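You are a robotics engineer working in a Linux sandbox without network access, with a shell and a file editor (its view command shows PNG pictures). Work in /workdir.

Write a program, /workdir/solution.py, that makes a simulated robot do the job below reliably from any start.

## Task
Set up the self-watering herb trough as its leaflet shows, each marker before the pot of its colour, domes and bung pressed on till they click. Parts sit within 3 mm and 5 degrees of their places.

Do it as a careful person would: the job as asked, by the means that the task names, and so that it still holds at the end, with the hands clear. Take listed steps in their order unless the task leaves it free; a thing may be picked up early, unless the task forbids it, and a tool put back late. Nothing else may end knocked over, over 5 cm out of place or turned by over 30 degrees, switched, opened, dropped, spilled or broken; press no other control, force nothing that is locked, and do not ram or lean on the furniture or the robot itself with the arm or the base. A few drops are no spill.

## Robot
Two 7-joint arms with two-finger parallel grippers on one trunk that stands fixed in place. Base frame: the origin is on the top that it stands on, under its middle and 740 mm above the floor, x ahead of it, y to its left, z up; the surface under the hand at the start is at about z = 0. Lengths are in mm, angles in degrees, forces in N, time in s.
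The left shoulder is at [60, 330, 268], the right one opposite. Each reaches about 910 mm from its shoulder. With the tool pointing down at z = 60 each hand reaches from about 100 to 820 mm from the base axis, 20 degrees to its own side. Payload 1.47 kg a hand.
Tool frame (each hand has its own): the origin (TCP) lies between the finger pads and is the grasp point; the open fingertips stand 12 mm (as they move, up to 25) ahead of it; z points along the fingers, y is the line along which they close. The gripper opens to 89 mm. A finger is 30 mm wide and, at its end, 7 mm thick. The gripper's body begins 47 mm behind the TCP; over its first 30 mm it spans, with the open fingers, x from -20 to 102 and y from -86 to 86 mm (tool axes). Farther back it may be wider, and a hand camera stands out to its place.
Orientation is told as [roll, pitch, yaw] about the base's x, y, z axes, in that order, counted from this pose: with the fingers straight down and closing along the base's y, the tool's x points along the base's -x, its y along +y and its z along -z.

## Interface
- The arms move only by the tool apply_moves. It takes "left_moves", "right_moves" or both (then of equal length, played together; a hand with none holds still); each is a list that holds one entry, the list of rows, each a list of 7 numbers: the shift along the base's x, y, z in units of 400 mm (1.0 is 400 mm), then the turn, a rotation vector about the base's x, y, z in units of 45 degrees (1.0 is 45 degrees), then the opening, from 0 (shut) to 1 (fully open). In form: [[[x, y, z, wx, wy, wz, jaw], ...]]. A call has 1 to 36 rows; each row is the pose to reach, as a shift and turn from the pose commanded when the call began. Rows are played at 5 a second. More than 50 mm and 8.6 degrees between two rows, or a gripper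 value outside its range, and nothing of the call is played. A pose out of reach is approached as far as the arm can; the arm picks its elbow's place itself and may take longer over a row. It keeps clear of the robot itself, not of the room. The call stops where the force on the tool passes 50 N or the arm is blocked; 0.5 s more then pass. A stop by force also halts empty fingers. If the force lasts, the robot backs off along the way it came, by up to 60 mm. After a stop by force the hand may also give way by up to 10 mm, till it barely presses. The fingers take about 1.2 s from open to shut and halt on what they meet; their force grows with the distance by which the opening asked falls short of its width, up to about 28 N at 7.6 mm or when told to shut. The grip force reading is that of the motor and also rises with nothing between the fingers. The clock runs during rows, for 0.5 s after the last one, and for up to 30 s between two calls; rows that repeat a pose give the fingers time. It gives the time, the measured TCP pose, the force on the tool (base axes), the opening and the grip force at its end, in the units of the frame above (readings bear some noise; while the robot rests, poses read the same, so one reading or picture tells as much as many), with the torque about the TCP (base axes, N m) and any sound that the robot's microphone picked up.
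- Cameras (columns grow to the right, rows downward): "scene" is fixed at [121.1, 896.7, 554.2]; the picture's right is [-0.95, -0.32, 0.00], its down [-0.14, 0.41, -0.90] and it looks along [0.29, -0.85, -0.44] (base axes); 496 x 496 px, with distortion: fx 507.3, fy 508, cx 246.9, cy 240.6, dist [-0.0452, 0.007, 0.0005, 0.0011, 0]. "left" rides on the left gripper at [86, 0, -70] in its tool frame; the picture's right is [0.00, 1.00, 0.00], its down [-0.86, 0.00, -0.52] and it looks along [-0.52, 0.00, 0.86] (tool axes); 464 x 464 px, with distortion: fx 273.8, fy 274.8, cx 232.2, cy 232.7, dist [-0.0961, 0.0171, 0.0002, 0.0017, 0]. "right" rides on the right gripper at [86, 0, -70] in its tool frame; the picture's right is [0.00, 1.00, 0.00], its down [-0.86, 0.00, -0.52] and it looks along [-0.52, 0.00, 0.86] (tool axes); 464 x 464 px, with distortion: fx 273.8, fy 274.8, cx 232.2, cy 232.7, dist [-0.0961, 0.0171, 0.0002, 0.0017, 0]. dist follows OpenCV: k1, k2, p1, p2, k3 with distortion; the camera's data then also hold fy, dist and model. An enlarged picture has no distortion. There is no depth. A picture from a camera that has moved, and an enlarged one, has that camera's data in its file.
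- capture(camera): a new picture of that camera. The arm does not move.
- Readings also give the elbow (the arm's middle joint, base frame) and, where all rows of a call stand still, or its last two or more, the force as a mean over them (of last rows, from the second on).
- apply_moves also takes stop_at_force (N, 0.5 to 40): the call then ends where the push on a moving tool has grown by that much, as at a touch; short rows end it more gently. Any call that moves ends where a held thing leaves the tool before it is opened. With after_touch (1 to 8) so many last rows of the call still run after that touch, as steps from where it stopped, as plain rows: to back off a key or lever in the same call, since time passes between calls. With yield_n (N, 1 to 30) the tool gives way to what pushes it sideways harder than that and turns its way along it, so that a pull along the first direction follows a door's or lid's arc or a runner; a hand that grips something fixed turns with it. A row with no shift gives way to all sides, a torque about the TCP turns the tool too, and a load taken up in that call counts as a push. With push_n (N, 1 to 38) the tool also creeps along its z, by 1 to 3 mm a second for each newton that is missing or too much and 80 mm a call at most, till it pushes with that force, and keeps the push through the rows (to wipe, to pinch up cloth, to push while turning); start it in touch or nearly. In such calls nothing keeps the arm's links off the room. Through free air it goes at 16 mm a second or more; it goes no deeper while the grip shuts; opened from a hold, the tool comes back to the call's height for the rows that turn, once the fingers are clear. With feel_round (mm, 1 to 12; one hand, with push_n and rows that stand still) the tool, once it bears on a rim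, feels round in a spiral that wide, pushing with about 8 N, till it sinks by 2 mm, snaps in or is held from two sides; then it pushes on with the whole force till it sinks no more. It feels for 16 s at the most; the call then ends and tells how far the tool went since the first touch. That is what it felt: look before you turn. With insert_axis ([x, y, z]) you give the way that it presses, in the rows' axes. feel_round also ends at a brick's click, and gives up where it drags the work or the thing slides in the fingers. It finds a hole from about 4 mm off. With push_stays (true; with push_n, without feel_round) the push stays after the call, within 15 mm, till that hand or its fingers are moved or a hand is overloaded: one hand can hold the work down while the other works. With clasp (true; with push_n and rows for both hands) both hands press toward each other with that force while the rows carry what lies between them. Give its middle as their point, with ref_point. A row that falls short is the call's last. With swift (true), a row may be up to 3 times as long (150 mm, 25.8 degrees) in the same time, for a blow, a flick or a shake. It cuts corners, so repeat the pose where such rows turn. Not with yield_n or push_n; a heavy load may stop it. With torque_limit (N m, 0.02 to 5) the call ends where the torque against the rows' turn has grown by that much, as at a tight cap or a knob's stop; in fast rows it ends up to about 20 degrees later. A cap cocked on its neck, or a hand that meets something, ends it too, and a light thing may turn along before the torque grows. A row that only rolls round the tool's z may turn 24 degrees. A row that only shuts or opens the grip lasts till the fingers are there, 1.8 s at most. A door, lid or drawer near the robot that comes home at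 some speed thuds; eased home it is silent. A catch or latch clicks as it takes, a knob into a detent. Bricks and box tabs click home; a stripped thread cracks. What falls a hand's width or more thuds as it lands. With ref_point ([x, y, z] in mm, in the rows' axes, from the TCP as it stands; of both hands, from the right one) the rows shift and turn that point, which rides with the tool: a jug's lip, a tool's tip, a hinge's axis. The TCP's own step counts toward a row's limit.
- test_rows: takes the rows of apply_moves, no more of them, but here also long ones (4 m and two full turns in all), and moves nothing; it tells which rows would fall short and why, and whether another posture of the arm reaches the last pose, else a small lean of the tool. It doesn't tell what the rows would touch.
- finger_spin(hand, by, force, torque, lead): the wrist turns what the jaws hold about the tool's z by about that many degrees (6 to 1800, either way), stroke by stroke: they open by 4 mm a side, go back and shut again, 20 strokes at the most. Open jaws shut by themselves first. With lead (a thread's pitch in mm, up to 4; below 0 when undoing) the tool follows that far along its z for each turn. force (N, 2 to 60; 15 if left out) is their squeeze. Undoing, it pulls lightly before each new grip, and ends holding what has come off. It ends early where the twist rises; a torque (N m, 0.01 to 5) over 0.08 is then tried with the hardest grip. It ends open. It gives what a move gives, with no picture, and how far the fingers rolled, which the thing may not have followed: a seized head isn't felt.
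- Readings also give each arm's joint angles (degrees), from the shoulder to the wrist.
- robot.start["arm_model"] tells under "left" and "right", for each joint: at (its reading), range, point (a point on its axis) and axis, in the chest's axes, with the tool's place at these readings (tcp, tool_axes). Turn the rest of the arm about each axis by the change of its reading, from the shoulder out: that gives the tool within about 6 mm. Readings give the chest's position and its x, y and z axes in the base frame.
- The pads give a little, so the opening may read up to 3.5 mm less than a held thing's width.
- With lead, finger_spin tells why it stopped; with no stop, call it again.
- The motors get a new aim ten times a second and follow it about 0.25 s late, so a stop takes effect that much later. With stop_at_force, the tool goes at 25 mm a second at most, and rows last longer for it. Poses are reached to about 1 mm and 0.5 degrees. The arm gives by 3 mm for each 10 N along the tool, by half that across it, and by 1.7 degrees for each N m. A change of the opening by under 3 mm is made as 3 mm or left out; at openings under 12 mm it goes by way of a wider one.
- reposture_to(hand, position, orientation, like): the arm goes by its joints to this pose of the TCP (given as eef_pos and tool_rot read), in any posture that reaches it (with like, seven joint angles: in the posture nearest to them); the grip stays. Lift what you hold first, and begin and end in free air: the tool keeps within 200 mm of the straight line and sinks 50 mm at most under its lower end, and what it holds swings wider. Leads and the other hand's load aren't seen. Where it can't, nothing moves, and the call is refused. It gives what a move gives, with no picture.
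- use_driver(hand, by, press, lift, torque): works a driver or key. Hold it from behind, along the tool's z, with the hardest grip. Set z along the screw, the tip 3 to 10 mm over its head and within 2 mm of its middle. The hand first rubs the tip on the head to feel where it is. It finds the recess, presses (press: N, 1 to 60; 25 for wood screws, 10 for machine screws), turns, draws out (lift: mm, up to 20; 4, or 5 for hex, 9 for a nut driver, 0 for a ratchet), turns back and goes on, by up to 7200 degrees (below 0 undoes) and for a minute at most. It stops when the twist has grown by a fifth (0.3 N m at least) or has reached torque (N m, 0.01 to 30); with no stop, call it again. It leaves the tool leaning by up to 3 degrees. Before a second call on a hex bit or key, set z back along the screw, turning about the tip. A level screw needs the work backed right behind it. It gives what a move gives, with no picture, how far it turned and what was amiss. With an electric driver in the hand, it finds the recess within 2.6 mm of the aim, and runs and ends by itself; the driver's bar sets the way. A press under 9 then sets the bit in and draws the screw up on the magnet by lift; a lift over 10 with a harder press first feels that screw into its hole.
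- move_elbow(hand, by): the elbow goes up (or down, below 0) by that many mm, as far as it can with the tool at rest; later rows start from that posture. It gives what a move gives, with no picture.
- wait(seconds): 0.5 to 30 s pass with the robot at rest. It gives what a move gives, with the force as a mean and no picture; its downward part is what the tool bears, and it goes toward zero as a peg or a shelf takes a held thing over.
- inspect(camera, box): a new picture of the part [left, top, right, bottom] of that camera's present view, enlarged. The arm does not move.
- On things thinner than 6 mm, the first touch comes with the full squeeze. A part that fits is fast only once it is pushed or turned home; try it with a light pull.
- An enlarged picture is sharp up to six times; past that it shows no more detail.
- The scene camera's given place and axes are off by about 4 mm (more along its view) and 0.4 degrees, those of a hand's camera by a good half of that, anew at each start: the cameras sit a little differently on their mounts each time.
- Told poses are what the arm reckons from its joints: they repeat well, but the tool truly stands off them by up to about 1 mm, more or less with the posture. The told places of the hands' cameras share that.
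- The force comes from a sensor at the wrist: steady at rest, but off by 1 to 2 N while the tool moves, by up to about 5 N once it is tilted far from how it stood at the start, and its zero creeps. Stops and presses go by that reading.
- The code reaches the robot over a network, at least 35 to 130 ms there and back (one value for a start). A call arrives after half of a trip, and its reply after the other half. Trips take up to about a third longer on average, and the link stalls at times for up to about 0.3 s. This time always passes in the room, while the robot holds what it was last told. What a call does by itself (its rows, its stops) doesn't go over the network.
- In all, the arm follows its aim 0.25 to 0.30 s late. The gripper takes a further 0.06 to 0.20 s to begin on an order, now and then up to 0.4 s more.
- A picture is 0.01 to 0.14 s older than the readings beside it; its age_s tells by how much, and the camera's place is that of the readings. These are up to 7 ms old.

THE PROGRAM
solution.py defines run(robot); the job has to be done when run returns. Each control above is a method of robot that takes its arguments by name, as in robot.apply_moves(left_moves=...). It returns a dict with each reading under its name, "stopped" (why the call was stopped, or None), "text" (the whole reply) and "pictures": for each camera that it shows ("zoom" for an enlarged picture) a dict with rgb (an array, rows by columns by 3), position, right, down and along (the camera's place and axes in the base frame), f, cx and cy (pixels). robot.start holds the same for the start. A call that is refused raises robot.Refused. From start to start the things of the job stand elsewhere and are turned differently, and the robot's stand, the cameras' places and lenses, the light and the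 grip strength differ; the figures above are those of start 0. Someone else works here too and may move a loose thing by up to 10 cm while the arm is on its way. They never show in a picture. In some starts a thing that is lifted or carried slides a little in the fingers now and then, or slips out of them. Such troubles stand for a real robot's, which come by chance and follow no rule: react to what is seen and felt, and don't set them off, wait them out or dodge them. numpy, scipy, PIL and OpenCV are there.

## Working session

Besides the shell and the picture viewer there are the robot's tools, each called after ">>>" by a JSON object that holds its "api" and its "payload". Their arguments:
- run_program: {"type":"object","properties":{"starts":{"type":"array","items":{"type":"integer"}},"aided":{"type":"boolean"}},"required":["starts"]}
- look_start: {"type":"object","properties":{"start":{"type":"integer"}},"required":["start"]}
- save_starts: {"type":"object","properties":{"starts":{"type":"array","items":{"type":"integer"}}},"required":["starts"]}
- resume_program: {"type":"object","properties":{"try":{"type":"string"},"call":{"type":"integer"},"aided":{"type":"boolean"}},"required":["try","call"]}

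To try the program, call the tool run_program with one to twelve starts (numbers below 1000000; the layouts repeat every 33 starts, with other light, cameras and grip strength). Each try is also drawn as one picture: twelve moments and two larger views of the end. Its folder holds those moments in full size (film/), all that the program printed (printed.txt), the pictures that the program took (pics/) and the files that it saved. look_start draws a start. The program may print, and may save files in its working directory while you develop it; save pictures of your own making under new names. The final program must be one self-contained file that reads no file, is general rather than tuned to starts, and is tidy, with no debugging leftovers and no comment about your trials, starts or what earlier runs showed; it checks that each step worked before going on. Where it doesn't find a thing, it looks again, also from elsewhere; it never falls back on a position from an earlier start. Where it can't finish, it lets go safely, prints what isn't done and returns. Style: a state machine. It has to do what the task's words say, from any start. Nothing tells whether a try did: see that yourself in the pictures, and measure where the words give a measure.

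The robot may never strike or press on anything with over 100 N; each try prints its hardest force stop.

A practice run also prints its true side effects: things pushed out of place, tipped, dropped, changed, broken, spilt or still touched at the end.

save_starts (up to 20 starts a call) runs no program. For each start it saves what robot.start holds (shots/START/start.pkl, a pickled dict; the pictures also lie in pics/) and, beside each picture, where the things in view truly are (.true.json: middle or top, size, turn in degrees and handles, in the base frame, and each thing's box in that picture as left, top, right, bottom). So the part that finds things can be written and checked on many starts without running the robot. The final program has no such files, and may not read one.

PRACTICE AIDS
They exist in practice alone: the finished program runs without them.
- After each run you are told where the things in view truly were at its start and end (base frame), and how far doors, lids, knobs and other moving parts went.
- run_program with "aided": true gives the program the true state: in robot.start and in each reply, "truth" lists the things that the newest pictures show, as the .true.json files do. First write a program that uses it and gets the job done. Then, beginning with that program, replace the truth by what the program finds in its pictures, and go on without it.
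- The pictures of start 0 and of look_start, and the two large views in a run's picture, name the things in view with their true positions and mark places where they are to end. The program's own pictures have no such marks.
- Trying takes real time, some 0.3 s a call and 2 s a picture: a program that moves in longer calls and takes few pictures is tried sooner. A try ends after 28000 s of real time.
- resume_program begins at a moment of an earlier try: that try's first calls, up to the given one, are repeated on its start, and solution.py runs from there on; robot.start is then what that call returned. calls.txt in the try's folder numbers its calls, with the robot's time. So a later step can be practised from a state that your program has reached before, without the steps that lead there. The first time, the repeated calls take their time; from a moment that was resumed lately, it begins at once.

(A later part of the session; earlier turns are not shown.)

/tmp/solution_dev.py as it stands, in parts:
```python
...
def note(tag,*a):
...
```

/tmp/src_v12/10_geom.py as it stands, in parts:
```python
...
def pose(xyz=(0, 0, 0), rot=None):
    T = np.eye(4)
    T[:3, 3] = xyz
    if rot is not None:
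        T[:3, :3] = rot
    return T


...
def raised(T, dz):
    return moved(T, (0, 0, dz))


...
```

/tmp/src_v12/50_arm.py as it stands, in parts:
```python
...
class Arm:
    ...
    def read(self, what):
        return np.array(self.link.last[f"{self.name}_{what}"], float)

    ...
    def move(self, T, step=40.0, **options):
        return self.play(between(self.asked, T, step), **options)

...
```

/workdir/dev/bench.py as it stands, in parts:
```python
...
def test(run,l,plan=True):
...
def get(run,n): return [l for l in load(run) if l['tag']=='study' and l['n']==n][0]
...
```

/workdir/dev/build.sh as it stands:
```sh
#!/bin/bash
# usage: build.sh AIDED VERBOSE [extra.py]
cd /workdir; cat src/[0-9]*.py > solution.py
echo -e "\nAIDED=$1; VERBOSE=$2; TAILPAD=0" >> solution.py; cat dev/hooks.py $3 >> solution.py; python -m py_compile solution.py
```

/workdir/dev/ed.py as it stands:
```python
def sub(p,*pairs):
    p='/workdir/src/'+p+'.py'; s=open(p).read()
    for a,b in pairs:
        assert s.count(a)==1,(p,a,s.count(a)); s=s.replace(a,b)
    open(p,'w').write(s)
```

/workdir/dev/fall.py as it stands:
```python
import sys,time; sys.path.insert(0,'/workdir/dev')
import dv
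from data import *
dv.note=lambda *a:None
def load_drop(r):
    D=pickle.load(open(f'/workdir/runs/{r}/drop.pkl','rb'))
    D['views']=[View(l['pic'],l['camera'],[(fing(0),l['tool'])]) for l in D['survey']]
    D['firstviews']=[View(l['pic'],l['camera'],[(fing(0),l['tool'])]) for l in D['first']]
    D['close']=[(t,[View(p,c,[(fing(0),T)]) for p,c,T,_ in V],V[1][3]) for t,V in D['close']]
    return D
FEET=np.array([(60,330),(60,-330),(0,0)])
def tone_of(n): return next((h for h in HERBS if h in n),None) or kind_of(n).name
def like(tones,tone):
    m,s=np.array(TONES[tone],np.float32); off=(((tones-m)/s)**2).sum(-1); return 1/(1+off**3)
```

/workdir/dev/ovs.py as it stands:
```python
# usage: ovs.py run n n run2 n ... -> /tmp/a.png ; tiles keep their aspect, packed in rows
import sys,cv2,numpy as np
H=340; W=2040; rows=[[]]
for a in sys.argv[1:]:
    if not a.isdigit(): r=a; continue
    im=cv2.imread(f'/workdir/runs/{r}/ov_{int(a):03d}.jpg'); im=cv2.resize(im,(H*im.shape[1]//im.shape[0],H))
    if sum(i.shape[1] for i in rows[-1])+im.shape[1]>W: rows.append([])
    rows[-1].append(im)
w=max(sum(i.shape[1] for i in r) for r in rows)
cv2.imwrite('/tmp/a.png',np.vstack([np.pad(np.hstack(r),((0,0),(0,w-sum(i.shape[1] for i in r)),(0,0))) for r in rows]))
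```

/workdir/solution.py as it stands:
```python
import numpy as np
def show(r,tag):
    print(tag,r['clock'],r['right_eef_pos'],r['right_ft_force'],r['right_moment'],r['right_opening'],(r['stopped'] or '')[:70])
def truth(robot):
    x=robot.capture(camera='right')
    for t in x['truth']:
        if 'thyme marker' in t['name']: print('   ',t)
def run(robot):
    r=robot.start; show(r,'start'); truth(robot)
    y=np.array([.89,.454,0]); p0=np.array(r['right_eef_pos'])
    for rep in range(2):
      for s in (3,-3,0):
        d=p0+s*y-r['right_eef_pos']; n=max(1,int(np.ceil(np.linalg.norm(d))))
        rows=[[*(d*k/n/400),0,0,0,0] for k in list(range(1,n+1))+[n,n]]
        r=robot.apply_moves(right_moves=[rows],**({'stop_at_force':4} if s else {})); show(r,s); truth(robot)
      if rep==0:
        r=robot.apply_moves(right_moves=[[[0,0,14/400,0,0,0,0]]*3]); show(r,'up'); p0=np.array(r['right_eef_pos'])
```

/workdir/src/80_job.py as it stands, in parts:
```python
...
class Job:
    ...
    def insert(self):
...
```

```bash
cd /workdir; cat > /tmp/e.py <<'E'
import sys; sys.path.insert(0,"/workdir/dev")
from ed import sub
sub('80_job',('''        arm, T = self.arm, self.arm.asked
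        held = all(arm.move(T @ pose((0, side, 0)), 1, stop_at_force=4) for side in (3, -3))
        arm.move(T)
        return held
''','''        arm, T, pushes = self.arm, self.arm.tool, []
        for side in (3.5, -3.5):
            arm.move(raised(T, 2) @ pose((0, side, 0)), 2)
            pushes.append(arm.read("ft_force") @ T[:3, 1])
        arm.move(T)
        note("slot", np.array(pushes))
        return pushes[1] - pushes[0] > 1.8
'''))
E
python /tmp/e.py; dev/build.sh 1 0; (python dev/bench.py 0 2 'marker' > /tmp/b0.txt &  python dev/bench.py 1 2 'marker' > /tmp/b1.txt; wait); sort /tmp/b0.txt /tmp/b1.txt | cut -c1-150
```

```text
Still running in the background as job /tmp/bash_jobs.1000/326796896b2f (pid 3257).
```

>>> {"api": "run_program", "payload": {"starts": [144,147,148,149], "aided": true}}

```text
start 144: the program ran to its end; ended at 803 s after 458 calls; force stops 0; side effects: none; picture: runs/043_start144/film.png
truly, at the start (base frame, mm): stoneware trough middle [265.0, 163.0, 27.0], turned -63.0 degrees; trough deck middle [480.0, 175.0, 10.0], turned -90.0 degrees; wick stick middle [346.0, 524.0, 39.0], turned -86.0 degrees; basil seedling pot middle [182.0, 566.0, 38.0], turned -92.0 degrees; basil marker middle [253.0, -267.0, 29.0], turned -94.0 degrees; wick stick middle [350.0, 474.0, 39.0], turned -86.0 degrees; mint seedling pot middle [451.0, 548.0, 38.0], turned -18.0 degrees; mint marker middle [263.0, -107.0, 29.0], turned -94.0 degrees; wick stick middle [354.0, 425.0, 39.0], turned -86.0 degrees; thyme seedling pot middle [445.0, 422.0, 38.0], turned 58.0 degrees; thyme marker middle [258.0, -187.0, 29.0], turned -94.0 degrees; level float middle [357.0, 375.0, 48.0], turned -86.0 degrees; seedling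 dome middle [358.0, -91.0, 32.0], turned -101.0 degrees; seedling dome middle [164.0, -148.0, 32.0], turned 27.0 degrees; seedling dome middle [454.0, -65.0, 32.0], turned -99.0 degrees; filler bung middle [155.0, -42.0, 11.0], turned 115.0 degrees
truly, at the end (base frame, mm): stoneware trough middle [266.0, 163.0, 27.0], turned -63.0 degrees; trough deck middle [265.0, 163.0, 50.0], turned -63.0 degrees; basil seedling pot middle [231.0, 260.0, 86.0], turned -170.0 degrees; basil marker middle [183.0, 235.0, 72.0], turned 118.0 degrees; mint seedling pot middle [267.0, 190.0, 86.0], turned -86.0 degrees; mint marker middle [219.0, 166.0, 72.0], turned -63.0 degrees; thyme seedling pot middle [304.0, 122.0, 86.0], turned -5.0 degrees; thyme marker middle [256.0, 97.0, 72.0], turned -63.0 degrees; level float middle [344.0, 71.0, 51.0], turned -146.0 degrees; seedling dome middle [231.0, 260.0, 128.0], turned -58.0 degrees; seedling dome middle [304.0, 122.0, 128.0], turned 25.0 degrees; seedling dome middle [267.0, 190.0, 128.0], turned -70.0 degrees; filler bung middle [300.0, 51.0, 51.0], turned 66.0 degrees; wick block middle [352.0, 450.0, 11.0], turned -86.0 degrees; lacewing loft middle [321.0, -815.0, 42.0], turned -90.0 degrees; long divider middle [245.0, -815.0, 30.0], turned -90.0 degrees
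The herb trough is set up.
|de |wi |wi |wi |fl |bu feel |bpo |mpo |tpo |bma |mma |tma lean2/3 |do |do there-dome0.00 take>back_off back_off>survey |do |do lean6/6 lean6/6 lean1/3 review>choose |mma(c13) lean1/3 leans [0, 1, 3] real 857

start 147: the program ran to its end; ended at 743 s after 420 calls; force stops 0; side effects: none; picture: runs/043_start147/film.png
truly, at the start (base frame, mm): stoneware trough middle [262.0, 132.0, 27.0], turned -85.0 degrees; trough deck middle [430.0, 125.0, 10.0], turned -90.0 degrees; wick stick middle [301.0, 514.0, 39.0], turned -69.0 degrees; basil seedling pot middle [211.0, 559.0, 38.0], turned 163.0 degrees; basil marker middle [205.0, -247.0, 29.0], turned -92.0 degrees; wick stick middle [319.0, 468.0, 39.0], turned -69.0 degrees; mint seedling pot middle [451.0, 333.0, 38.0], turned -90.0 degrees; mint marker middle [211.0, -87.0, 29.0], turned -92.0 degrees; wick stick middle [336.0, 421.0, 39.0], turned -69.0 degrees; thyme seedling pot middle [73.0, 131.0, 38.0], turned -76.0 degrees; thyme marker middle [208.0, -167.0, 29.0], turned -92.0 degrees; level float middle [354.0, 374.0, 48.0], turned -69.0 degrees; seedling dome middle [52.0, -184.0, 32.0], turned -125.0 degrees; seedling dome middle [538.0, -243.0, 32.0], turned 174.0 degrees; seedling dome middle [382.0, -287.0, 32.0], turned -159.0 degrees; filler bung middle [151.0, -39.0, 11.0], turned 171.0 degrees
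truly, at the end (base frame, mm): stoneware trough middle [263.0, 132.0, 27.0], turned -85.0 degrees; trough deck middle [264.0, 133.0, 50.0], turned -85.0 degrees; wick stick middle [275.0, 158.0, 42.0], turned -139.0 degrees; basil seedling pot middle [269.0, 236.0, 86.0], turned 78.0 degrees; basil marker middle [215.0, 232.0, 72.0], turned 95.0 degrees; wick stick middle [268.0, 235.0, 42.0], turned -124.0 degrees; mint seedling pot middle [276.0, 158.0, 86.0], turned -175.0 degrees; mint marker middle [221.0, 154.0, 72.0], turned -85.0 degrees; wick stick middle [282.0, 80.0, 42.0], turned -93.0 degrees; thyme seedling pot middle [283.0, 80.0, 86.0], turned -56.0 degrees; thyme marker middle [229.0, 76.0, 72.0], turned -85.0 degrees; level float middle [300.0, 18.0, 51.0], turned -139.0 degrees; seedling dome middle [283.0, 80.0, 128.0], turned -149.0 degrees; seedling dome middle [276.0, 158.0, 128.0], turned -135.0 degrees; seedling dome middle [269.0, 236.0, 128.0], turned -109.0 degrees; filler bung middle [253.0, 16.0, 51.0], turned 161.0 degrees
The herb trough is set up.
|de |wi |wi |wi |fl |bu |bpo |mpo |tpo |bma |mma lean6/6 verify>choose |mma there-marker0.36 |tma |do |do |do leans [0, 0, 0] real 771

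start 148: the program ran to its end; ended at 628 s after 374 calls; force stops 0; side effects: none; picture: runs/043_start148/film.png
truly, at the start (base frame, mm): stoneware trough middle [241.0, -231.0, 27.0], turned 109.0 degrees; trough deck middle [474.0, -224.0, 10.0], turned -89.0 degrees; wick stick middle [229.0, 124.0, 39.0], turned -77.0 degrees; basil seedling pot middle [438.0, 133.0, 38.0], turned -101.0 degrees; basil marker middle [198.0, -617.0, 29.0], turned -62.0 degrees; wick stick middle [240.0, 76.0, 39.0], turned -77.0 degrees; mint seedling pot middle [256.0, 229.0, 38.0], turned 95.0 degrees; mint marker middle [124.0, -475.0, 29.0], turned -62.0 degrees; wick stick middle [252.0, 27.0, 39.0], turned -77.0 degrees; thyme seedling pot middle [453.0, -9.0, 38.0], turned 23.0 degrees; thyme marker middle [161.0, -546.0, 29.0], turned -62.0 degrees; level float middle [264.0, -22.0, 48.0], turned -77.0 degrees; seedling dome middle [315.0, -454.0, 32.0], turned -149.0 degrees; seedling dome middle [492.0, -503.0, 32.0], turned 58.0 degrees; seedling dome middle [489.0, -671.0, 32.0], turned 93.0 degrees; filler bung middle [605.0, -568.0, 11.0], turned 175.0 degrees
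truly, at the end (base frame, mm): stoneware trough middle [241.0, -230.0, 27.0], turned 109.0 degrees; trough deck middle [241.0, -230.0, 50.0], turned -71.0 degrees; wick stick middle [272.0, -276.0, 42.0], turned -132.0 degrees; basil seedling pot middle [222.0, -128.0, 86.0], turned -98.0 degrees; basil marker middle [170.0, -146.0, 72.0], turned 109.0 degrees; wick stick middle [247.0, -202.0, 42.0], turned -104.0 degrees; mint seedling pot middle [247.0, -202.0, 86.0], turned 99.0 degrees; mint marker middle [196.0, -220.0, 72.0], turned 109.0 degrees; wick stick middle [222.0, -129.0, 42.0], turned -88.0 degrees; thyme seedling pot middle [273.0, -276.0, 86.0], turned -63.0 degrees; thyme marker middle [221.0, -294.0, 72.0], turned -71.0 degrees; level float middle [305.0, -333.0, 51.0], turned -133.0 degrees; seedling dome middle [222.0, -128.0, 128.0], turned -70.0 degrees; seedling dome middle [247.0, -202.0, 128.0], turned 108.0 degrees; seedling dome middle [273.0, -276.0, 128.0], turned 157.0 degrees; filler bung middle [259.0, -346.0, 51.0], turned -136.0 degrees
The herb trough is set up.
|de |wi |wi |wi |fl |bu feel |bpo |mpo |tpo |bma |mma |tma |do |do |do leans [0, 0, 0] real 680

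start 149: the program ran to its end; ended at 711 s after 408 calls; force stops 0; side effects: none; picture: runs/043_start149/film.png
truly, at the start (base frame, mm): stoneware trough middle [327.0, 52.0, 27.0], turned -94.0 degrees; trough deck middle [480.0, 25.0, 10.0], turned -90.0 degrees; wick stick middle [298.0, 431.0, 39.0], turned -92.0 degrees; basil seedling pot middle [69.0, 97.0, 38.0], turned 138.0 degrees; basil marker middle [248.0, -371.0, 29.0], turned -94.0 degrees; wick stick middle [297.0, 381.0, 39.0], turned -92.0 degrees; mint seedling pot middle [440.0, 322.0, 38.0], turned -26.0 degrees; mint marker middle [259.0, -212.0, 29.0], turned -94.0 degrees; wick stick middle [296.0, 331.0, 39.0], turned -92.0 degrees; thyme seedling pot middle [301.0, 554.0, 38.0], turned -32.0 degrees; thyme marker middle [253.0, -291.0, 29.0], turned -94.0 degrees; level float middle [294.0, 281.0, 48.0], turned -92.0 degrees; seedling dome middle [374.0, -366.0, 32.0], turned -15.0 degrees; seedling dome middle [344.0, -165.0, 32.0], turned -107.0 degrees; seedling dome middle [91.0, -218.0, 32.0], turned -143.0 degrees; filler bung middle [211.0, -45.0, 11.0], turned -36.0 degrees
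truly, at the end (base frame, mm): stoneware trough middle [328.0, 52.0, 27.0], turned -94.0 degrees; trough deck middle [329.0, 53.0, 50.0], turned -94.0 degrees; wick stick middle [344.0, 75.0, 42.0], turned -170.0 degrees; basil seedling pot middle [350.0, 153.0, 86.0], turned 89.0 degrees; basil marker middle [296.0, 158.0, 72.0], turned -94.0 degrees; wick stick middle [349.0, 153.0, 42.0], turned -125.0 degrees; mint seedling pot middle [346.0, 75.0, 86.0], turned -90.0 degrees; mint marker middle [291.0, 80.0, 72.0], turned -94.0 degrees; wick stick middle [339.0, -2.0, 42.0], turned 175.0 degrees; thyme seedling pot middle [339.0, -2.0, 86.0], turned -141.0 degrees; thyme marker middle [286.0, 2.0, 72.0], turned -94.0 degrees; level float middle [348.0, -67.0, 51.0], turned -125.0 degrees; seedling dome middle [350.0, 153.0, 128.0], turned 40.0 degrees; seedling dome middle [346.0, 75.0, 128.0], turned -82.0 degrees; seedling dome middle [339.0, -2.0, 128.0], turned -162.0 degrees; filler bung middle [300.0, -62.0, 51.0], turned -55.0 degrees
The herb trough is set up.
|de |wi |wi |wi |fl |bu |bpo |mpo |tpo |bma |mma |tma lean6/6 verify>choose |tma |do |do |do leans [0, 0, 0] real 739
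```

```bash
sort /tmp/b0.txt /tmp/b1.txt | cut -c1-150
```

```text
034_start0 #78 mintmarker 29s none
034_start0 #79 mintmarker 29s none
034_start0 #80 mintmarker 28s none
034_start0 #81 mintmarker 28s none
034_start0 #82 mintmarker 29s none
034_start0 #83 mintmarker 28s none
034_start0 #84 mintmarker 28s none
034_start0 #86 thymemarker 57s true [222.0, -248.0, 10.0] t86 d15 -> [ 222. -248.   10.] t86 ok c7 w12
034_start1 #79 basilmarker 29s none
034_start3 #89 basilmarker 59s true [360.0, -261.0, 2.0] t90 d43 -> [ 360. -261.    2.] t89 ok c2 w12
034_start3 #98 mintmarker 100s true [305.0, 19.0, 71.0] t32 d18 -> [303.  27.  86.] t115 FALSE c13 w48
035_start10 #74 mintmarker 101s true [311.0, -153.0, 55.0] t75 d26 -> [ 311. -153.   55.] t77 ok c25 w48
035_start10 #75 mintmarker 100s true [311.0, -153.0, 55.0] t75 d0 -> [ 311. -153.   55.] t76 ok c26 w48
035_start10 #76 mintmarker 104s true [311.0, -153.0, 55.0] t75 d0 -> [ 311. -153.   55.] t76 ok c26 w48
035_start10 #77 mintmarker 99s true [311.0, -153.0, 55.0] t75 d0 -> [ 312. -153.   55.] t77 ok c26 w48
035_start10 #79 thymemarker 30s true [282.0, -501.0, 2.0] t90 d121 none
035_start10 #84 thymemarker 28s true [282.0, -501.0, 2.0] t90 d9 -> [ 282. -501.    2.] t90 ok c9 w12
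035_start10 #86 thymemarker 35s true [189.0, -105.0, 2.0] t90 d1 -> [ 190. -105.    2.] t89 ok c10 w12
035_start10 #88 thymemarker 37s true [189.0, -95.0, 2.0] t90 d10 -> [190. -96.   2.] t88 ok c6 w12
035_start10 #90 thymemarker 36s true [189.0, -104.0, 2.0] t90 d9 -> [ 190. -104.    2.] t89 ok c9 w12
035_start8 #103 mintmarker 34s true [235.0, 88.0, 24.0] t180 d10 -> [236.  88.  24.] t180 ok c9 w12
038_start137 #141 mintmarker 36s -> [138. -29.  94.] t96 FALSE c11 w48
039_start142 #73 mintmarker 30s none
040_start144 #80 thymemarker 124s true [142.0, 104.0, 2.0] t90 d113 none
040_start144 #81 thymemarker 34s true [142.0, 104.0, 2.0] t90 d14 -> [141. 104.   2.] t89 ok c2 w12
```

```bash
cd /workdir; cat > /tmp/t13.py <<'E'
import sys; sys.path.insert(0,"/workdir/dev")
from bench import *
run,n=sys.argv[1],int(sys.argv[2])
for k in list(TONES):
    if k.startswith('bright'): del TONES[k]
print(test(run,get(run,n),False)[0])
E
(python /tmp/t13.py 034_start3 98 & python /tmp/t13.py 038_start137 141; wait); grep -n -A40 "review -> choose" runs/038_start137/log.txt | grep -v " fit " | cut -c1-200 | head -20; grep -B22 "review -> choose" runs/038_start137/log.txt | grep -v " fit " | cut -c1-200; python dev/ovs.py 038_start137 138 139 140 141 034_start3 98
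```

```text
038_start137 #141 mintmarker 34s none
034_start3 #98 mintmarker 87s true [305.0, 19.0, 71.0] t32 d18 -> [306.  20.  70.] t32 ok
351:  >>> review -> choose t=838.1
352-  >>> choose -> survey t=838.1
353-   stock False trough(178,-52,-91) leaflet(645,-76,-90)
354-   stock False trough(178,-53,-91) leaflet(645,-74,-90)
355-  >>> survey -> hunt t=929.3
378-   study marker #141 near [135.4 -28.7  76.3] -> [137.7 -28.8  71.8]  TRUE err [ 0.7  0.2 -0.2] tilt 2.0/2 tilt 2
379-   test every row is in reach
380-== mint marker t=992.4 right cost 16.16 w 46 lean 0 polar [311.  76. 103.] [312.  75. 104.] sp 62 G [ 0.   0.  52.4] slant 2 q [-44. -14.  -1. 103.  -0.  91.   0.]
381-   sight marker #142 at [137.7 -28.8  47. ] d [-0.8  0.  -0.8] [0.1 0.3 0. ] sc 0.91 sh 0.98 TRUE err [ 0.   0.3 -1. ] tilt 1.7/2
382-   there marker 0.83
383-     r 1009.5 n1 {'stop_at_force': 8} err [-0.2 -0.2 -0.1] [-0.2 -0.1 -0.1] F [-0.1  0.1  0.1] op 62.4 0.1
384-   slid marker #142 at [138.2 -28.8 117.2] d [ 1.3 -0.2 -0.4] [-0.1 -1.6  0.2] sc 0.80 sh 0.97 TRUE err [-0.5  0.3 -0.8] tilt 1.6/2
385-   held marker #143 at [138.  -28.8 117.5] d [ 1.1 -0.2 -0.1] [-0.1 -1.8  0.2] sc 0.79 sh 0.97 TRUE err [-0.8  0.3 -0.5] tilt 1.8/2
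386-   sight deck #144 at [176.4 -53.8  40.4] d [-1.6 -1.3  0.4] [-0.1 -0.1 -0.2] sc 0.70 sh 0.74 TRUE err [-1.6  0.2  0.4] tilt 0.1/0
387-   slid marker #144 at [139.2 -27.6 167.2] d [ 1.8 -0.2 -1.2] [-0.2 -1.3 -0.1] sc 0.92 sh 0.99 TRUE err [ 0.4  0.3 -1.8] tilt 0.7/0
388-   held marker #145 at [138.7 -27.6 168. ] d [ 1.3 -0.2 -0.4] [-0.2 -1.7 -0.1] sc 0.94 sh 1.00 TRUE err [-0.2  0.3 -1. ] tilt 0.4/0
389-   slid marker #145 at [136.1 -29.5  69. ] d [ 0.7 -0.1  0.4] [ 0.1 -1.9  0.2] sc 0.87 sh 0.99 TRUE err [-1.1 -0.6 -1. ] tilt 0.5/1
390-   held marker #146 at [136.3 -29.5  68.6] d [ 0.9 -0.1  0.1] [ 0.2 -1.7  0.3] sc 0.87 sh 1.00 TRUE err [-0.8 -0.6 -1.4] tilt 0.3/1
391-   sight deck #147 at [176.1 -53.7  40.4] d [-0.4  0.1  0.4] [0.1 0.1 0.2] sc 0.54 sh 0.69 TRUE err [-1.9  0.2  0.4] tilt 0.2/0
   off dome [ 0.1 -0.2 -0.6] tilt 0.0 TRUE err [-0.5  0.2 -2.3] tilt 0.1/0
   sight deck #127 at [179.3 -53.8  40.1] d [ 0.2 -0.3  0.1] [-0.  -0.2  0. ] sc 0.54 sh 0.75 TRUE err [1.2 0.2 0.1] tilt 0.2/0
   sight marker #128 at [138.4 -28.9  47.1] d [-1.3  0.2 -0.9] [ 0.  -2.  -0.4] sc 0.80 sh 0.93 TRUE err [ 0.4  0.1 -1. ] tilt 2.3/2
   off marker [-0.2 -1.8  0. ] tilt 3.4 TRUE err [ 1.3  0.1 -0.1] tilt 3.6/2
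   sight deck #129 at [175.8 -53.7  44.1] d [-3.6  0.2  4.1] [-0.1  0.7 -0.3] sc 0.52 sh 0.69 TRUE err [-2.   0.3  4.1] tilt 0.7/0
   sight marker #130 at [137.  -28.9  49.3] d [ 0.5 -0.1 -3.2] [-0.2 -2.7 -0.3] sc 0.89 sh 0.81 TRUE err [-0.9  0.2  1.3] tilt 2.0/2
   off marker [ 0.2 -2.  -0.3] tilt 3.6 TRUE err [-1.6  0.3  4.3] tilt 2.9/2
   sight deck #131 at [178.3 -53.7  41.3] d [2.9 0.1 1.3] [-0.1 -0.  -0.1] sc 0.62 sh 0.53 TRUE err [0.3 0.3 1.3] tilt 0.1/0
   sight dome #132 at [193.2 -29.8  96.3] d [0.4 0.1 0. ] [ 0.1 -0.4  0. ] sc 0.73 sh 0.68 TRUE err [-0.   0.2 -0.2] tilt 0.4/0
   off dome [-0. -0.  0.] tilt 0.4 TRUE err [-0.   0.2 -0.2] tilt 0.4/0
   sight deck #133 at [177.2 -54.4  39.6] d [-1.1 -0.7 -0.4] [ 0.2 -0.3 -0. ] sc 0.73 sh 0.74 TRUE err [-0.9 -0.4 -0.4] tilt 0.4/0
   sight marker #134 at [ 135.6 -107.5   46.9] d [-0.2 -0.  -0.3] [-0.2  0.4 -0.5] sc 0.87 sh 0.93 TRUE err [-0.4 -0.5 -1.1] tilt 0.1/0
   off marker [-0.1 -0.  -0.1] tilt 0.3 TRUE err [-0.4 -0.4 -0.9] tilt 0.1/0
   sight deck #135 at [178.3 -53.8  40.4] d [0.9 0.5 0.4] [ 0.1  0.2 -0.7] sc 0.57 sh 0.56 TRUE err [0.3 0.2 0.4] tilt 0.2/0
   sight dome #136 at [ 190.6 -108.4   95. ] d [ 0.1 -0.  -0.3] [ 0.  -0.2 -0. ] sc 0.65 sh 0.72 TRUE err [-0.4  0.6 -1.5] tilt 0.1/0
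   off dome [ 0.  -0.  -0.3] tilt 0.2 TRUE err [-0.4  0.6 -1.5] tilt 0.1/0
   sight deck #137 at [177.1 -54.2  38.3] d [-1.1 -0.5 -1.7] [ 0.2 -0.2  1.1] sc 0.79 sh 0.81 TRUE err [-1.  -0.2 -1.7] tilt 0.3/0
   sight bung #138 at [ 153.9 -169.8   38. ] d [-0.1  0.   0.2] [-0.1  0.2  0. ] sc 0.84 sh 0.93 TRUE err [-0.1  0.2 -2. ] tilt 0.1/0
   off bung [-0.  -0.1  0.2] tilt 0.2 TRUE err [-0.1  0.2 -2. ] tilt 0.1/0
   sight deck #139 at [177.6 -53.2  40.9] d [0.3 0.8 0.9] [ 0.4  0.5 -0.5] sc 0.75 sh 0.71 TRUE err [-0.3  0.7  0.9] tilt 0.7/0
   sight float #140 at [ 202.4 -172.9    7.6] d [ 1.4 -1.2 -0.2] [-0.9 -0.9  0. ] sc 0.80 sh 0.93 TRUE err [ 0.1  0.5 -0.9] tilt 0.7/0
   off float [ 0.2  0.4 -0.2] tilt 1.3 TRUE err [ 0.1  0.5 -0.9] tilt 0.7/0
  >>> review -> choose t=838.1
```

View /tmp/a.png

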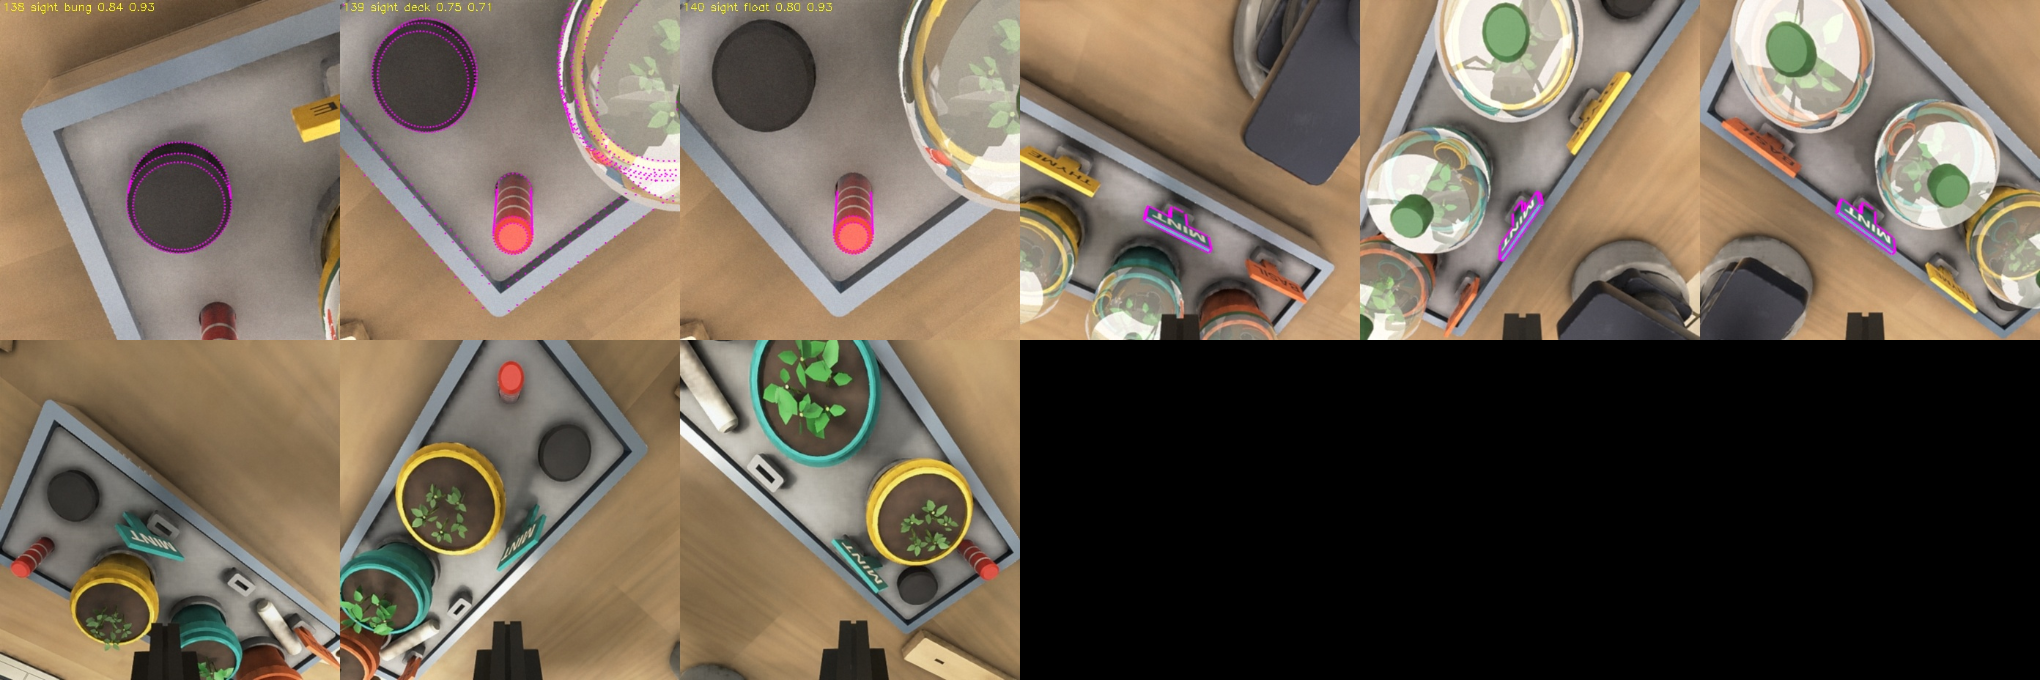

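```bash
cd /workdir; sed -i '/"bright mint"/d' src/70_find.py; dev/build.sh 1 0
```

```text
(no output)
```

>>> {"api": "run_program", "payload": {"starts": [150,151,152,153,154,155], "aided": true}}

```text
start 150: the program ran to its end; ended at 800 s after 429 calls; force stops 0; side effects: none; picture: runs/044_start150/film.png
truly, at the start (base frame, mm): stoneware trough middle [246.0, 217.0, 27.0], turned -89.0 degrees; trough deck middle [385.0, 342.0, 10.0], turned 87.0 degrees; wick stick middle [224.0, 597.0, 39.0], turned -87.0 degrees; basil seedling pot middle [460.0, 632.0, 38.0], turned 33.0 degrees; basil marker middle [138.0, -212.0, 29.0], turned -105.0 degrees; wick stick middle [226.0, 547.0, 39.0], turned -87.0 degrees; mint seedling pot middle [294.0, 725.0, 38.0], turned 27.0 degrees; mint marker middle [179.0, -58.0, 29.0], turned -105.0 degrees; wick stick middle [229.0, 497.0, 39.0], turned -87.0 degrees; thyme seedling pot middle [53.0, 553.0, 38.0], turned -6.0 degrees; thyme marker middle [158.0, -135.0, 29.0], turned -105.0 degrees; level float middle [231.0, 447.0, 48.0], turned -87.0 degrees; seedling dome middle [393.0, 116.0, 32.0], turned 150.0 degrees; seedling dome middle [346.0, 8.0, 32.0], turned 171.0 degrees; filler bung middle [362.0, -274.0, 11.0], turned 94.0 degrees; herb trough leaflet middle [587.0, 223.0, 133.0], turned -91.0 degrees
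truly, at the end (base frame, mm): stoneware trough middle [247.0, 218.0, 27.0], turned -89.0 degrees; trough deck middle [248.0, 219.0, 50.0], turned -89.0 degrees; basil seedling pot middle [261.0, 321.0, 86.0], turned 7.0 degrees; wick stick middle [261.0, 243.0, 42.0], turned -163.0 degrees; mint marker middle [208.0, 242.0, 72.0], turned -89.0 degrees; wick stick middle [260.0, 321.0, 42.0], turned -146.0 degrees; thyme seedling pot middle [263.0, 165.0, 86.0], turned -155.0 degrees; level float middle [276.0, 101.0, 51.0], turned -163.0 degrees; seedling dome middle [263.0, 165.0, 128.0], turned -16.0 degrees; seedling dome middle [261.0, 321.0, 128.0], turned 179.0 degrees; seedling dome middle [262.0, 242.0, 128.0], turned -174.0 degrees; filler bung middle [228.0, 103.0, 51.0], turned 79.0 degrees; wick block middle [227.0, 523.0, 11.0], turned -87.0 degrees
The herb trough is set up.
|de |wi |wi |wi [stopped in row 9 (left hand): the held thing left the tool; ] carry>check_grip check_grip>recover LYING( stick,[348, 462, 7],90) study+ recover>choose |wi lift>offer |wi LYING( stick,[263, 164, 137],180) LYING( stick,[262, 163, 89],180) LYING( stick,[263, 163, 42],180) |fl |bu |bpo |mpo |tpo |bma(c5) |mma |tma |do |do |do leans [0, 0, 0] real 868

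start 151: the program ran to its end; ended at 647 s after 377 calls; force stops 0; side effects: none; picture: runs/044_start151/film.png
truly, at the start (base frame, mm): stoneware trough middle [304.0, -199.0, 27.0], turned -93.0 degrees; trough deck middle [450.0, -200.0, 10.0], turned 86.0 degrees; wick stick middle [269.0, 163.0, 39.0], turned -86.0 degrees; basil seedling pot middle [402.0, 47.0, 38.0], turned -162.0 degrees; basil marker middle [279.0, -578.0, 29.0], turned -102.0 degrees; wick stick middle [272.0, 114.0, 39.0], turned -86.0 degrees; mint seedling pot middle [390.0, 142.0, 38.0], turned -164.0 degrees; mint marker middle [312.0, -421.0, 29.0], turned -102.0 degrees; wick stick middle [275.0, 64.0, 39.0], turned -86.0 degrees; thyme marker middle [295.0, -500.0, 29.0], turned -102.0 degrees; level float middle [278.0, 14.0, 48.0], turned -86.0 degrees; seedling dome middle [575.0, -540.0, 32.0], turned 112.0 degrees; seedling dome middle [167.0, -397.0, 32.0], turned 106.0 degrees; seedling dome middle [403.0, -436.0, 32.0], turned 107.0 degrees; filler bung middle [385.0, -557.0, 11.0], turned -83.0 degrees; herb trough leaflet middle [646.0, -225.0, 133.0], turned -90.0 degrees
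truly, at the end (base frame, mm): stoneware trough middle [305.0, -199.0, 27.0], turned -93.0 degrees; trough deck middle [304.0, -198.0, 50.0], turned -93.0 degrees; wick stick middle [324.0, -97.0, 42.0], turned -104.0 degrees; basil seedling pot middle [324.0, -97.0, 86.0], turned -165.0 degrees; basil marker middle [269.0, -94.0, 72.0], turned 87.0 degrees; wick stick middle [316.0, -253.0, 42.0], turned -135.0 degrees; mint seedling pot middle [320.0, -174.0, 86.0], turned -167.0 degrees; mint marker middle [266.0, -172.0, 72.0], turned 87.0 degrees; wick stick middle [320.0, -175.0, 42.0], turned -120.0 degrees; thyme seedling pot middle [316.0, -252.0, 86.0], turned -26.0 degrees; thyme marker middle [262.0, -250.0, 72.0], turned 87.0 degrees; level float middle [326.0, -318.0, 51.0], turned -149.0 degrees; seedling dome middle [320.0, -174.0, 128.0], turned 153.0 degrees; seedling dome middle [316.0, -252.0, 128.0], turned 148.0 degrees; seedling dome middle [324.0, -97.0, 128.0], turned 164.0 degrees; filler bung middle [277.0, -313.0, 51.0], turned -55.0 degrees
The herb trough is set up.
|de |wi |wi |wi |fl |bu feel |bpo |mpo |tpo |bma |mma |tma |do |do |do leans [0, 0, 0] real 714

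start 152: the program ran to its end; ended at 944 s after 488 calls; force stops 0; side effects: none; picture: runs/044_start152/film.png
truly, at the start (base frame, mm): stoneware trough middle [162.0, 44.0, 27.0], turned -87.0 degrees; trough deck middle [375.0, 0.0, 10.0], turned 56.0 degrees; wick stick middle [265.0, 350.0, 39.0], turned -90.0 degrees; basil seedling pot middle [394.0, 424.0, 38.0], turned -115.0 degrees; basil marker middle [290.0, -474.0, 29.0], turned -96.0 degrees; wick stick middle [265.0, 300.0, 39.0], turned -90.0 degrees; mint seedling pot middle [533.0, 277.0, 38.0], turned 128.0 degrees; mint marker middle [305.0, -315.0, 29.0], turned -96.0 degrees; wick stick middle [265.0, 250.0, 39.0], turned -90.0 degrees; thyme seedling pot middle [420.0, 214.0, 38.0], turned 97.0 degrees; thyme marker middle [298.0, -394.0, 29.0], turned -96.0 degrees; level float middle [265.0, 200.0, 48.0], turned -90.0 degrees; seedling dome middle [401.0, -233.0, 32.0], turned -29.0 degrees; seedling dome middle [160.0, -231.0, 32.0], turned -33.0 degrees; seedling dome middle [475.0, -374.0, 32.0], turned 122.0 degrees; filler bung middle [441.0, -461.0, 11.0], turned 21.0 degrees
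truly, at the end (base frame, mm): stoneware trough middle [162.0, 45.0, 27.0], turned -87.0 degrees; trough deck middle [163.0, 44.0, 50.0], turned -87.0 degrees; wick stick middle [172.0, 147.0, 42.0], turned -147.0 degrees; basil seedling pot middle [172.0, 146.0, 86.0], turned 173.0 degrees; basil marker middle [118.0, 144.0, 72.0], turned 93.0 degrees; wick stick middle [180.0, -9.0, 42.0], turned -147.0 degrees; mint seedling pot middle [176.0, 68.0, 86.0], turned 53.0 degrees; mint marker middle [122.0, 67.0, 72.0], turned -87.0 degrees; wick stick middle [176.0, 69.0, 42.0], turned -102.0 degrees; thyme seedling pot middle [180.0, -10.0, 86.0], turned 39.0 degrees; thyme marker middle [126.0, -12.0, 72.0], turned 93.0 degrees; level float middle [195.0, -72.0, 51.0], turned -132.0 degrees; seedling dome middle [172.0, 146.0, 128.0], turned -26.0 degrees; seedling dome middle [180.0, -10.0, 128.0], turned -15.0 degrees; seedling dome middle [176.0, 68.0, 128.0], turned -157.0 degrees; filler bung middle [148.0, -73.0, 51.0], turned -6.0 degrees
The herb trough is set up.
|de |wi |wi |wi |fl |bu slide3/0 feel |bpo |mpo |tpo |bma |mma lean5/6 verify>choose |mma take>back_off study+ back_off>choose |mma there-marker0.38 |tma lean6/6 verify>choose |tma |do |do [stopped in row 4 (right hand): the held thing left the tool;] lift>check_grip check_grip>recover study+ recover>choose |do |do leans [0, 0, 0] real 1090

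start 153: the program ran to its end; ended at 815 s after 467 calls; force stops 0; side effects: none; picture: runs/044_start153/film.png
truly, at the start (base frame, mm): stoneware trough middle [270.0, -71.0, 27.0], turned -89.0 degrees; trough deck middle [429.0, -119.0, 10.0], turned -90.0 degrees; basil seedling pot middle [518.0, 213.0, 38.0], turned -23.0 degrees; mint seedling pot middle [262.0, 409.0, 38.0], turned -42.0 degrees; thyme seedling pot middle [249.0, 213.0, 38.0], turned 115.0 degrees; seedling dome middle [357.0, -600.0, 32.0], turned -153.0 degrees; seedling dome middle [328.0, -318.0, 32.0], turned 97.0 degrees; seedling dome middle [470.0, -372.0, 32.0], turned -68.0 degrees; herb trough leaflet middle [599.0, -62.0, 133.0], turned -91.0 degrees; wick block middle [104.0, 137.0, 11.0], turned -115.0 degrees; label block middle [209.0, -444.0, 9.0], turned -114.0 degrees
truly, at the end (base frame, mm): stoneware trough middle [271.0, -71.0, 27.0], turned -89.0 degrees; trough deck middle [271.0, -72.0, 50.0], turned -89.0 degrees; basil seedling pot middle [285.0, 30.0, 86.0], turned -172.0 degrees; wick stick middle [285.0, -47.0, 42.0], turned -98.0 degrees; mint seedling pot middle [286.0, -48.0, 86.0], turned -116.0 degrees; wick stick middle [284.0, 31.0, 42.0], turned -98.0 degrees; thyme seedling pot middle [287.0, -126.0, 86.0], turned 86.0 degrees; thyme marker middle [232.0, -127.0, 72.0], turned 91.0 degrees; level float middle [300.0, -189.0, 51.0], turned -159.0 degrees; seedling dome middle [286.0, -48.0, 128.0], turned -61.0 degrees; seedling dome middle [285.0, 30.0, 128.0], turned 157.0 degrees; seedling dome middle [287.0, -126.0, 128.0], turned -24.0 degrees; filler bung middle [252.0, -188.0, 51.0], turned -38.0 degrees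; label block middle [209.0, -444.0, 9.0], turned -114.0 degrees
The herb trough is set up.
|de |wi |wi |wi |fl |bu |bpo |mpo |tpo |bma |mma lean3/3 |tma lean6/6 verify>choose |tma lean5/6 verify>choose |tma |do |do |do lean5/6 lean4/6 review>choose |mma(c13) leans [0, 1, 0] real 907

start 154: the program ran to its end; ended at 605 s after 359 calls; force stops 0; side effects: none; picture: runs/044_start154/film.png
truly, at the start (base frame, mm): stoneware trough middle [334.0, -235.0, 27.0], turned -90.0 degrees; trough deck middle [471.0, -240.0, 10.0], turned -92.0 degrees; wick stick middle [190.0, 131.0, 39.0], turned -118.0 degrees; basil seedling pot middle [355.0, 84.0, 38.0], turned -106.0 degrees; basil marker middle [281.0, -623.0, 29.0], turned -95.0 degrees; wick stick middle [167.0, 86.0, 39.0], turned -118.0 degrees; mint seedling pot middle [441.0, 277.0, 38.0], turned 74.0 degrees; mint marker middle [295.0, -463.0, 29.0], turned -95.0 degrees; wick stick middle [143.0, 42.0, 39.0], turned -118.0 degrees; thyme marker middle [288.0, -543.0, 29.0], turned -95.0 degrees; level float middle [120.0, -2.0, 48.0], turned -118.0 degrees; seedling dome middle [425.0, -517.0, 32.0], turned 65.0 degrees; seedling dome middle [185.0, -383.0, 32.0], turned 18.0 degrees; seedling dome middle [157.0, -504.0, 32.0], turned 84.0 degrees; filler bung middle [290.0, -728.0, 11.0], turned 59.0 degrees; herb trough leaflet middle [646.0, -225.0, 133.0], turned -90.0 degrees
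truly, at the end (base frame, mm): stoneware trough middle [334.0, -234.0, 27.0], turned -90.0 degrees; trough deck middle [335.0, -234.0, 50.0], turned -90.0 degrees; wick stick middle [348.0, -288.0, 42.0], turned -179.0 degrees; basil seedling pot middle [350.0, -131.0, 86.0], turned -138.0 degrees; basil marker middle [296.0, -132.0, 72.0], turned 90.0 degrees; wick stick middle [348.0, -210.0, 42.0], turned -166.0 degrees; mint seedling pot middle [349.0, -210.0, 86.0], turned 29.0 degrees; mint marker middle [295.0, -210.0, 72.0], turned 90.0 degrees; wick stick middle [349.0, -132.0, 42.0], turned -164.0 degrees; thyme seedling pot middle [350.0, -288.0, 86.0], turned 60.0 degrees; thyme marker middle [295.0, -288.0, 72.0], turned 90.0 degrees; level float middle [360.0, -352.0, 51.0], turned 168.0 degrees; seedling dome middle [350.0, -131.0, 128.0], turned 130.0 degrees; seedling dome middle [350.0, -288.0, 128.0], turned 47.0 degrees; seedling dome middle [349.0, -210.0, 128.0], turned 175.0 degrees; filler bung middle [313.0, -350.0, 51.0], turned 119.0 degrees
The herb trough is set up.
|de |wi |wi |wi |fl |bu slide3/0 feel |bpo |mpo |tpo |bma |mma |tma |do |do |do leans [0, 0, 0] real 675

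start 155: the program ran to its end; ended at 653 s after 376 calls; force stops 0; side effects: none; picture: runs/044_start155/film.png
truly, at the start (base frame, mm): stoneware trough middle [320.0, -205.0, 27.0], turned -96.0 degrees; trough deck middle [467.0, -235.0, 10.0], turned -92.0 degrees; wick stick middle [263.0, 162.0, 39.0], turned -88.0 degrees; basil marker middle [237.0, -631.0, 29.0], turned -94.0 degrees; wick stick middle [265.0, 112.0, 39.0], turned -88.0 degrees; mint seedling pot middle [455.0, 131.0, 38.0], turned 168.0 degrees; mint marker middle [249.0, -472.0, 29.0], turned -94.0 degrees; wick stick middle [266.0, 62.0, 39.0], turned -88.0 degrees; thyme seedling pot middle [357.0, 158.0, 38.0], turned -50.0 degrees; thyme marker middle [243.0, -551.0, 29.0], turned -94.0 degrees; level float middle [268.0, 12.0, 48.0], turned -88.0 degrees; seedling dome middle [351.0, -450.0, 32.0], turned -53.0 degrees; seedling dome middle [622.0, -509.0, 32.0], turned -89.0 degrees; seedling dome middle [384.0, -591.0, 32.0], turned 171.0 degrees; filler bung middle [140.0, -489.0, 11.0], turned 66.0 degrees; wick block middle [265.0, 87.0, 11.0], turned -88.0 degrees
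truly, at the end (base frame, mm): stoneware trough middle [320.0, -205.0, 27.0], turned -96.0 degrees; trough deck middle [321.0, -206.0, 50.0], turned -96.0 degrees; wick stick middle [345.0, -105.0, 42.0], turned -93.0 degrees; basil seedling pot middle [346.0, -105.0, 86.0], turned 129.0 degrees; basil marker middle [292.0, -100.0, 72.0], turned 85.0 degrees; wick stick middle [330.0, -260.0, 42.0], turned -139.0 degrees; mint seedling pot middle [338.0, -183.0, 86.0], turned 177.0 degrees; mint marker middle [284.0, -178.0, 72.0], turned 84.0 degrees; wick stick middle [337.0, -183.0, 42.0], turned -124.0 degrees; thyme seedling pot middle [330.0, -261.0, 86.0], turned -56.0 degrees; thyme marker middle [276.0, -256.0, 72.0], turned 85.0 degrees; level float middle [336.0, -325.0, 51.0], turned -153.0 degrees; seedling dome middle [346.0, -105.0, 128.0], turned 2.0 degrees; seedling dome middle [330.0, -261.0, 128.0], turned -4.0 degrees; seedling dome middle [338.0, -183.0, 128.0], turned -120.0 degrees; filler bung middle [289.0, -319.0, 51.0], turned 135.0 degrees
The herb trough is set up.
|de |wi |wi |wi |fl |bu feel |bpo |mpo |tpo |bma |mma |tma |do |do |do leans [0, 0, 0] real 717
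```

```bash
cd /workdir; grep -c "bright" src/70_find.py; dev/build.sh 1 0; grep -h "slot" runs/04[34]*/log.txt | head; grep -B8 -A12 "take -> back_off" runs/044_start152/log.txt | grep -v " fit " | cut -c1-250
```

```text
2
   sight marker #76 at [119.7  67.3  48.9] d [-1.4 -0.3 -0.1] [-0.1 -2.6  1. ] sc 0.72 sh 0.87 TRUE err [-1.4  1.3  0.9] tilt 2.6/6
   off marker [-0.2  2.3 -0.1] tilt 5.4 TRUE err [-0.2  1.4  1. ] tilt 5.3/6
  >>> verify -> choose t=494.8
   test every row is in reach
== mint marker t=506.7 left cost 2.28 w 2.8 lean 0 polar [269. -78. -10.] [269. -77. -12.] sp 18.8 G [ 0.   0.  59.1] slant 5 q [-111.  -17.   -3.  106.   -1.   91.    1.]
   sight marker #77 at [122.2  64.7  49. ] d [ 0.2 -2.9 -0. ] [-0.6 -0.4  0.6] sc 0.77 sh 1.00 TRUE err [-0.2 -1.2  0.9] tilt 5.6/6
   there marker 0.49
     l 520.9 n1 {'stop_at_force': 8} err [0.2 0.5 5.3] [-0.1 -0.1 -0.1] F [-0.8  0.9  1.4] op 18.9 0.1 stopped in row 2 (left hand): the force on the tool changed by as much as was asked; the commanded pose now lies on the row's line, as far along as
  >>> take -> back_off t=520.9
```

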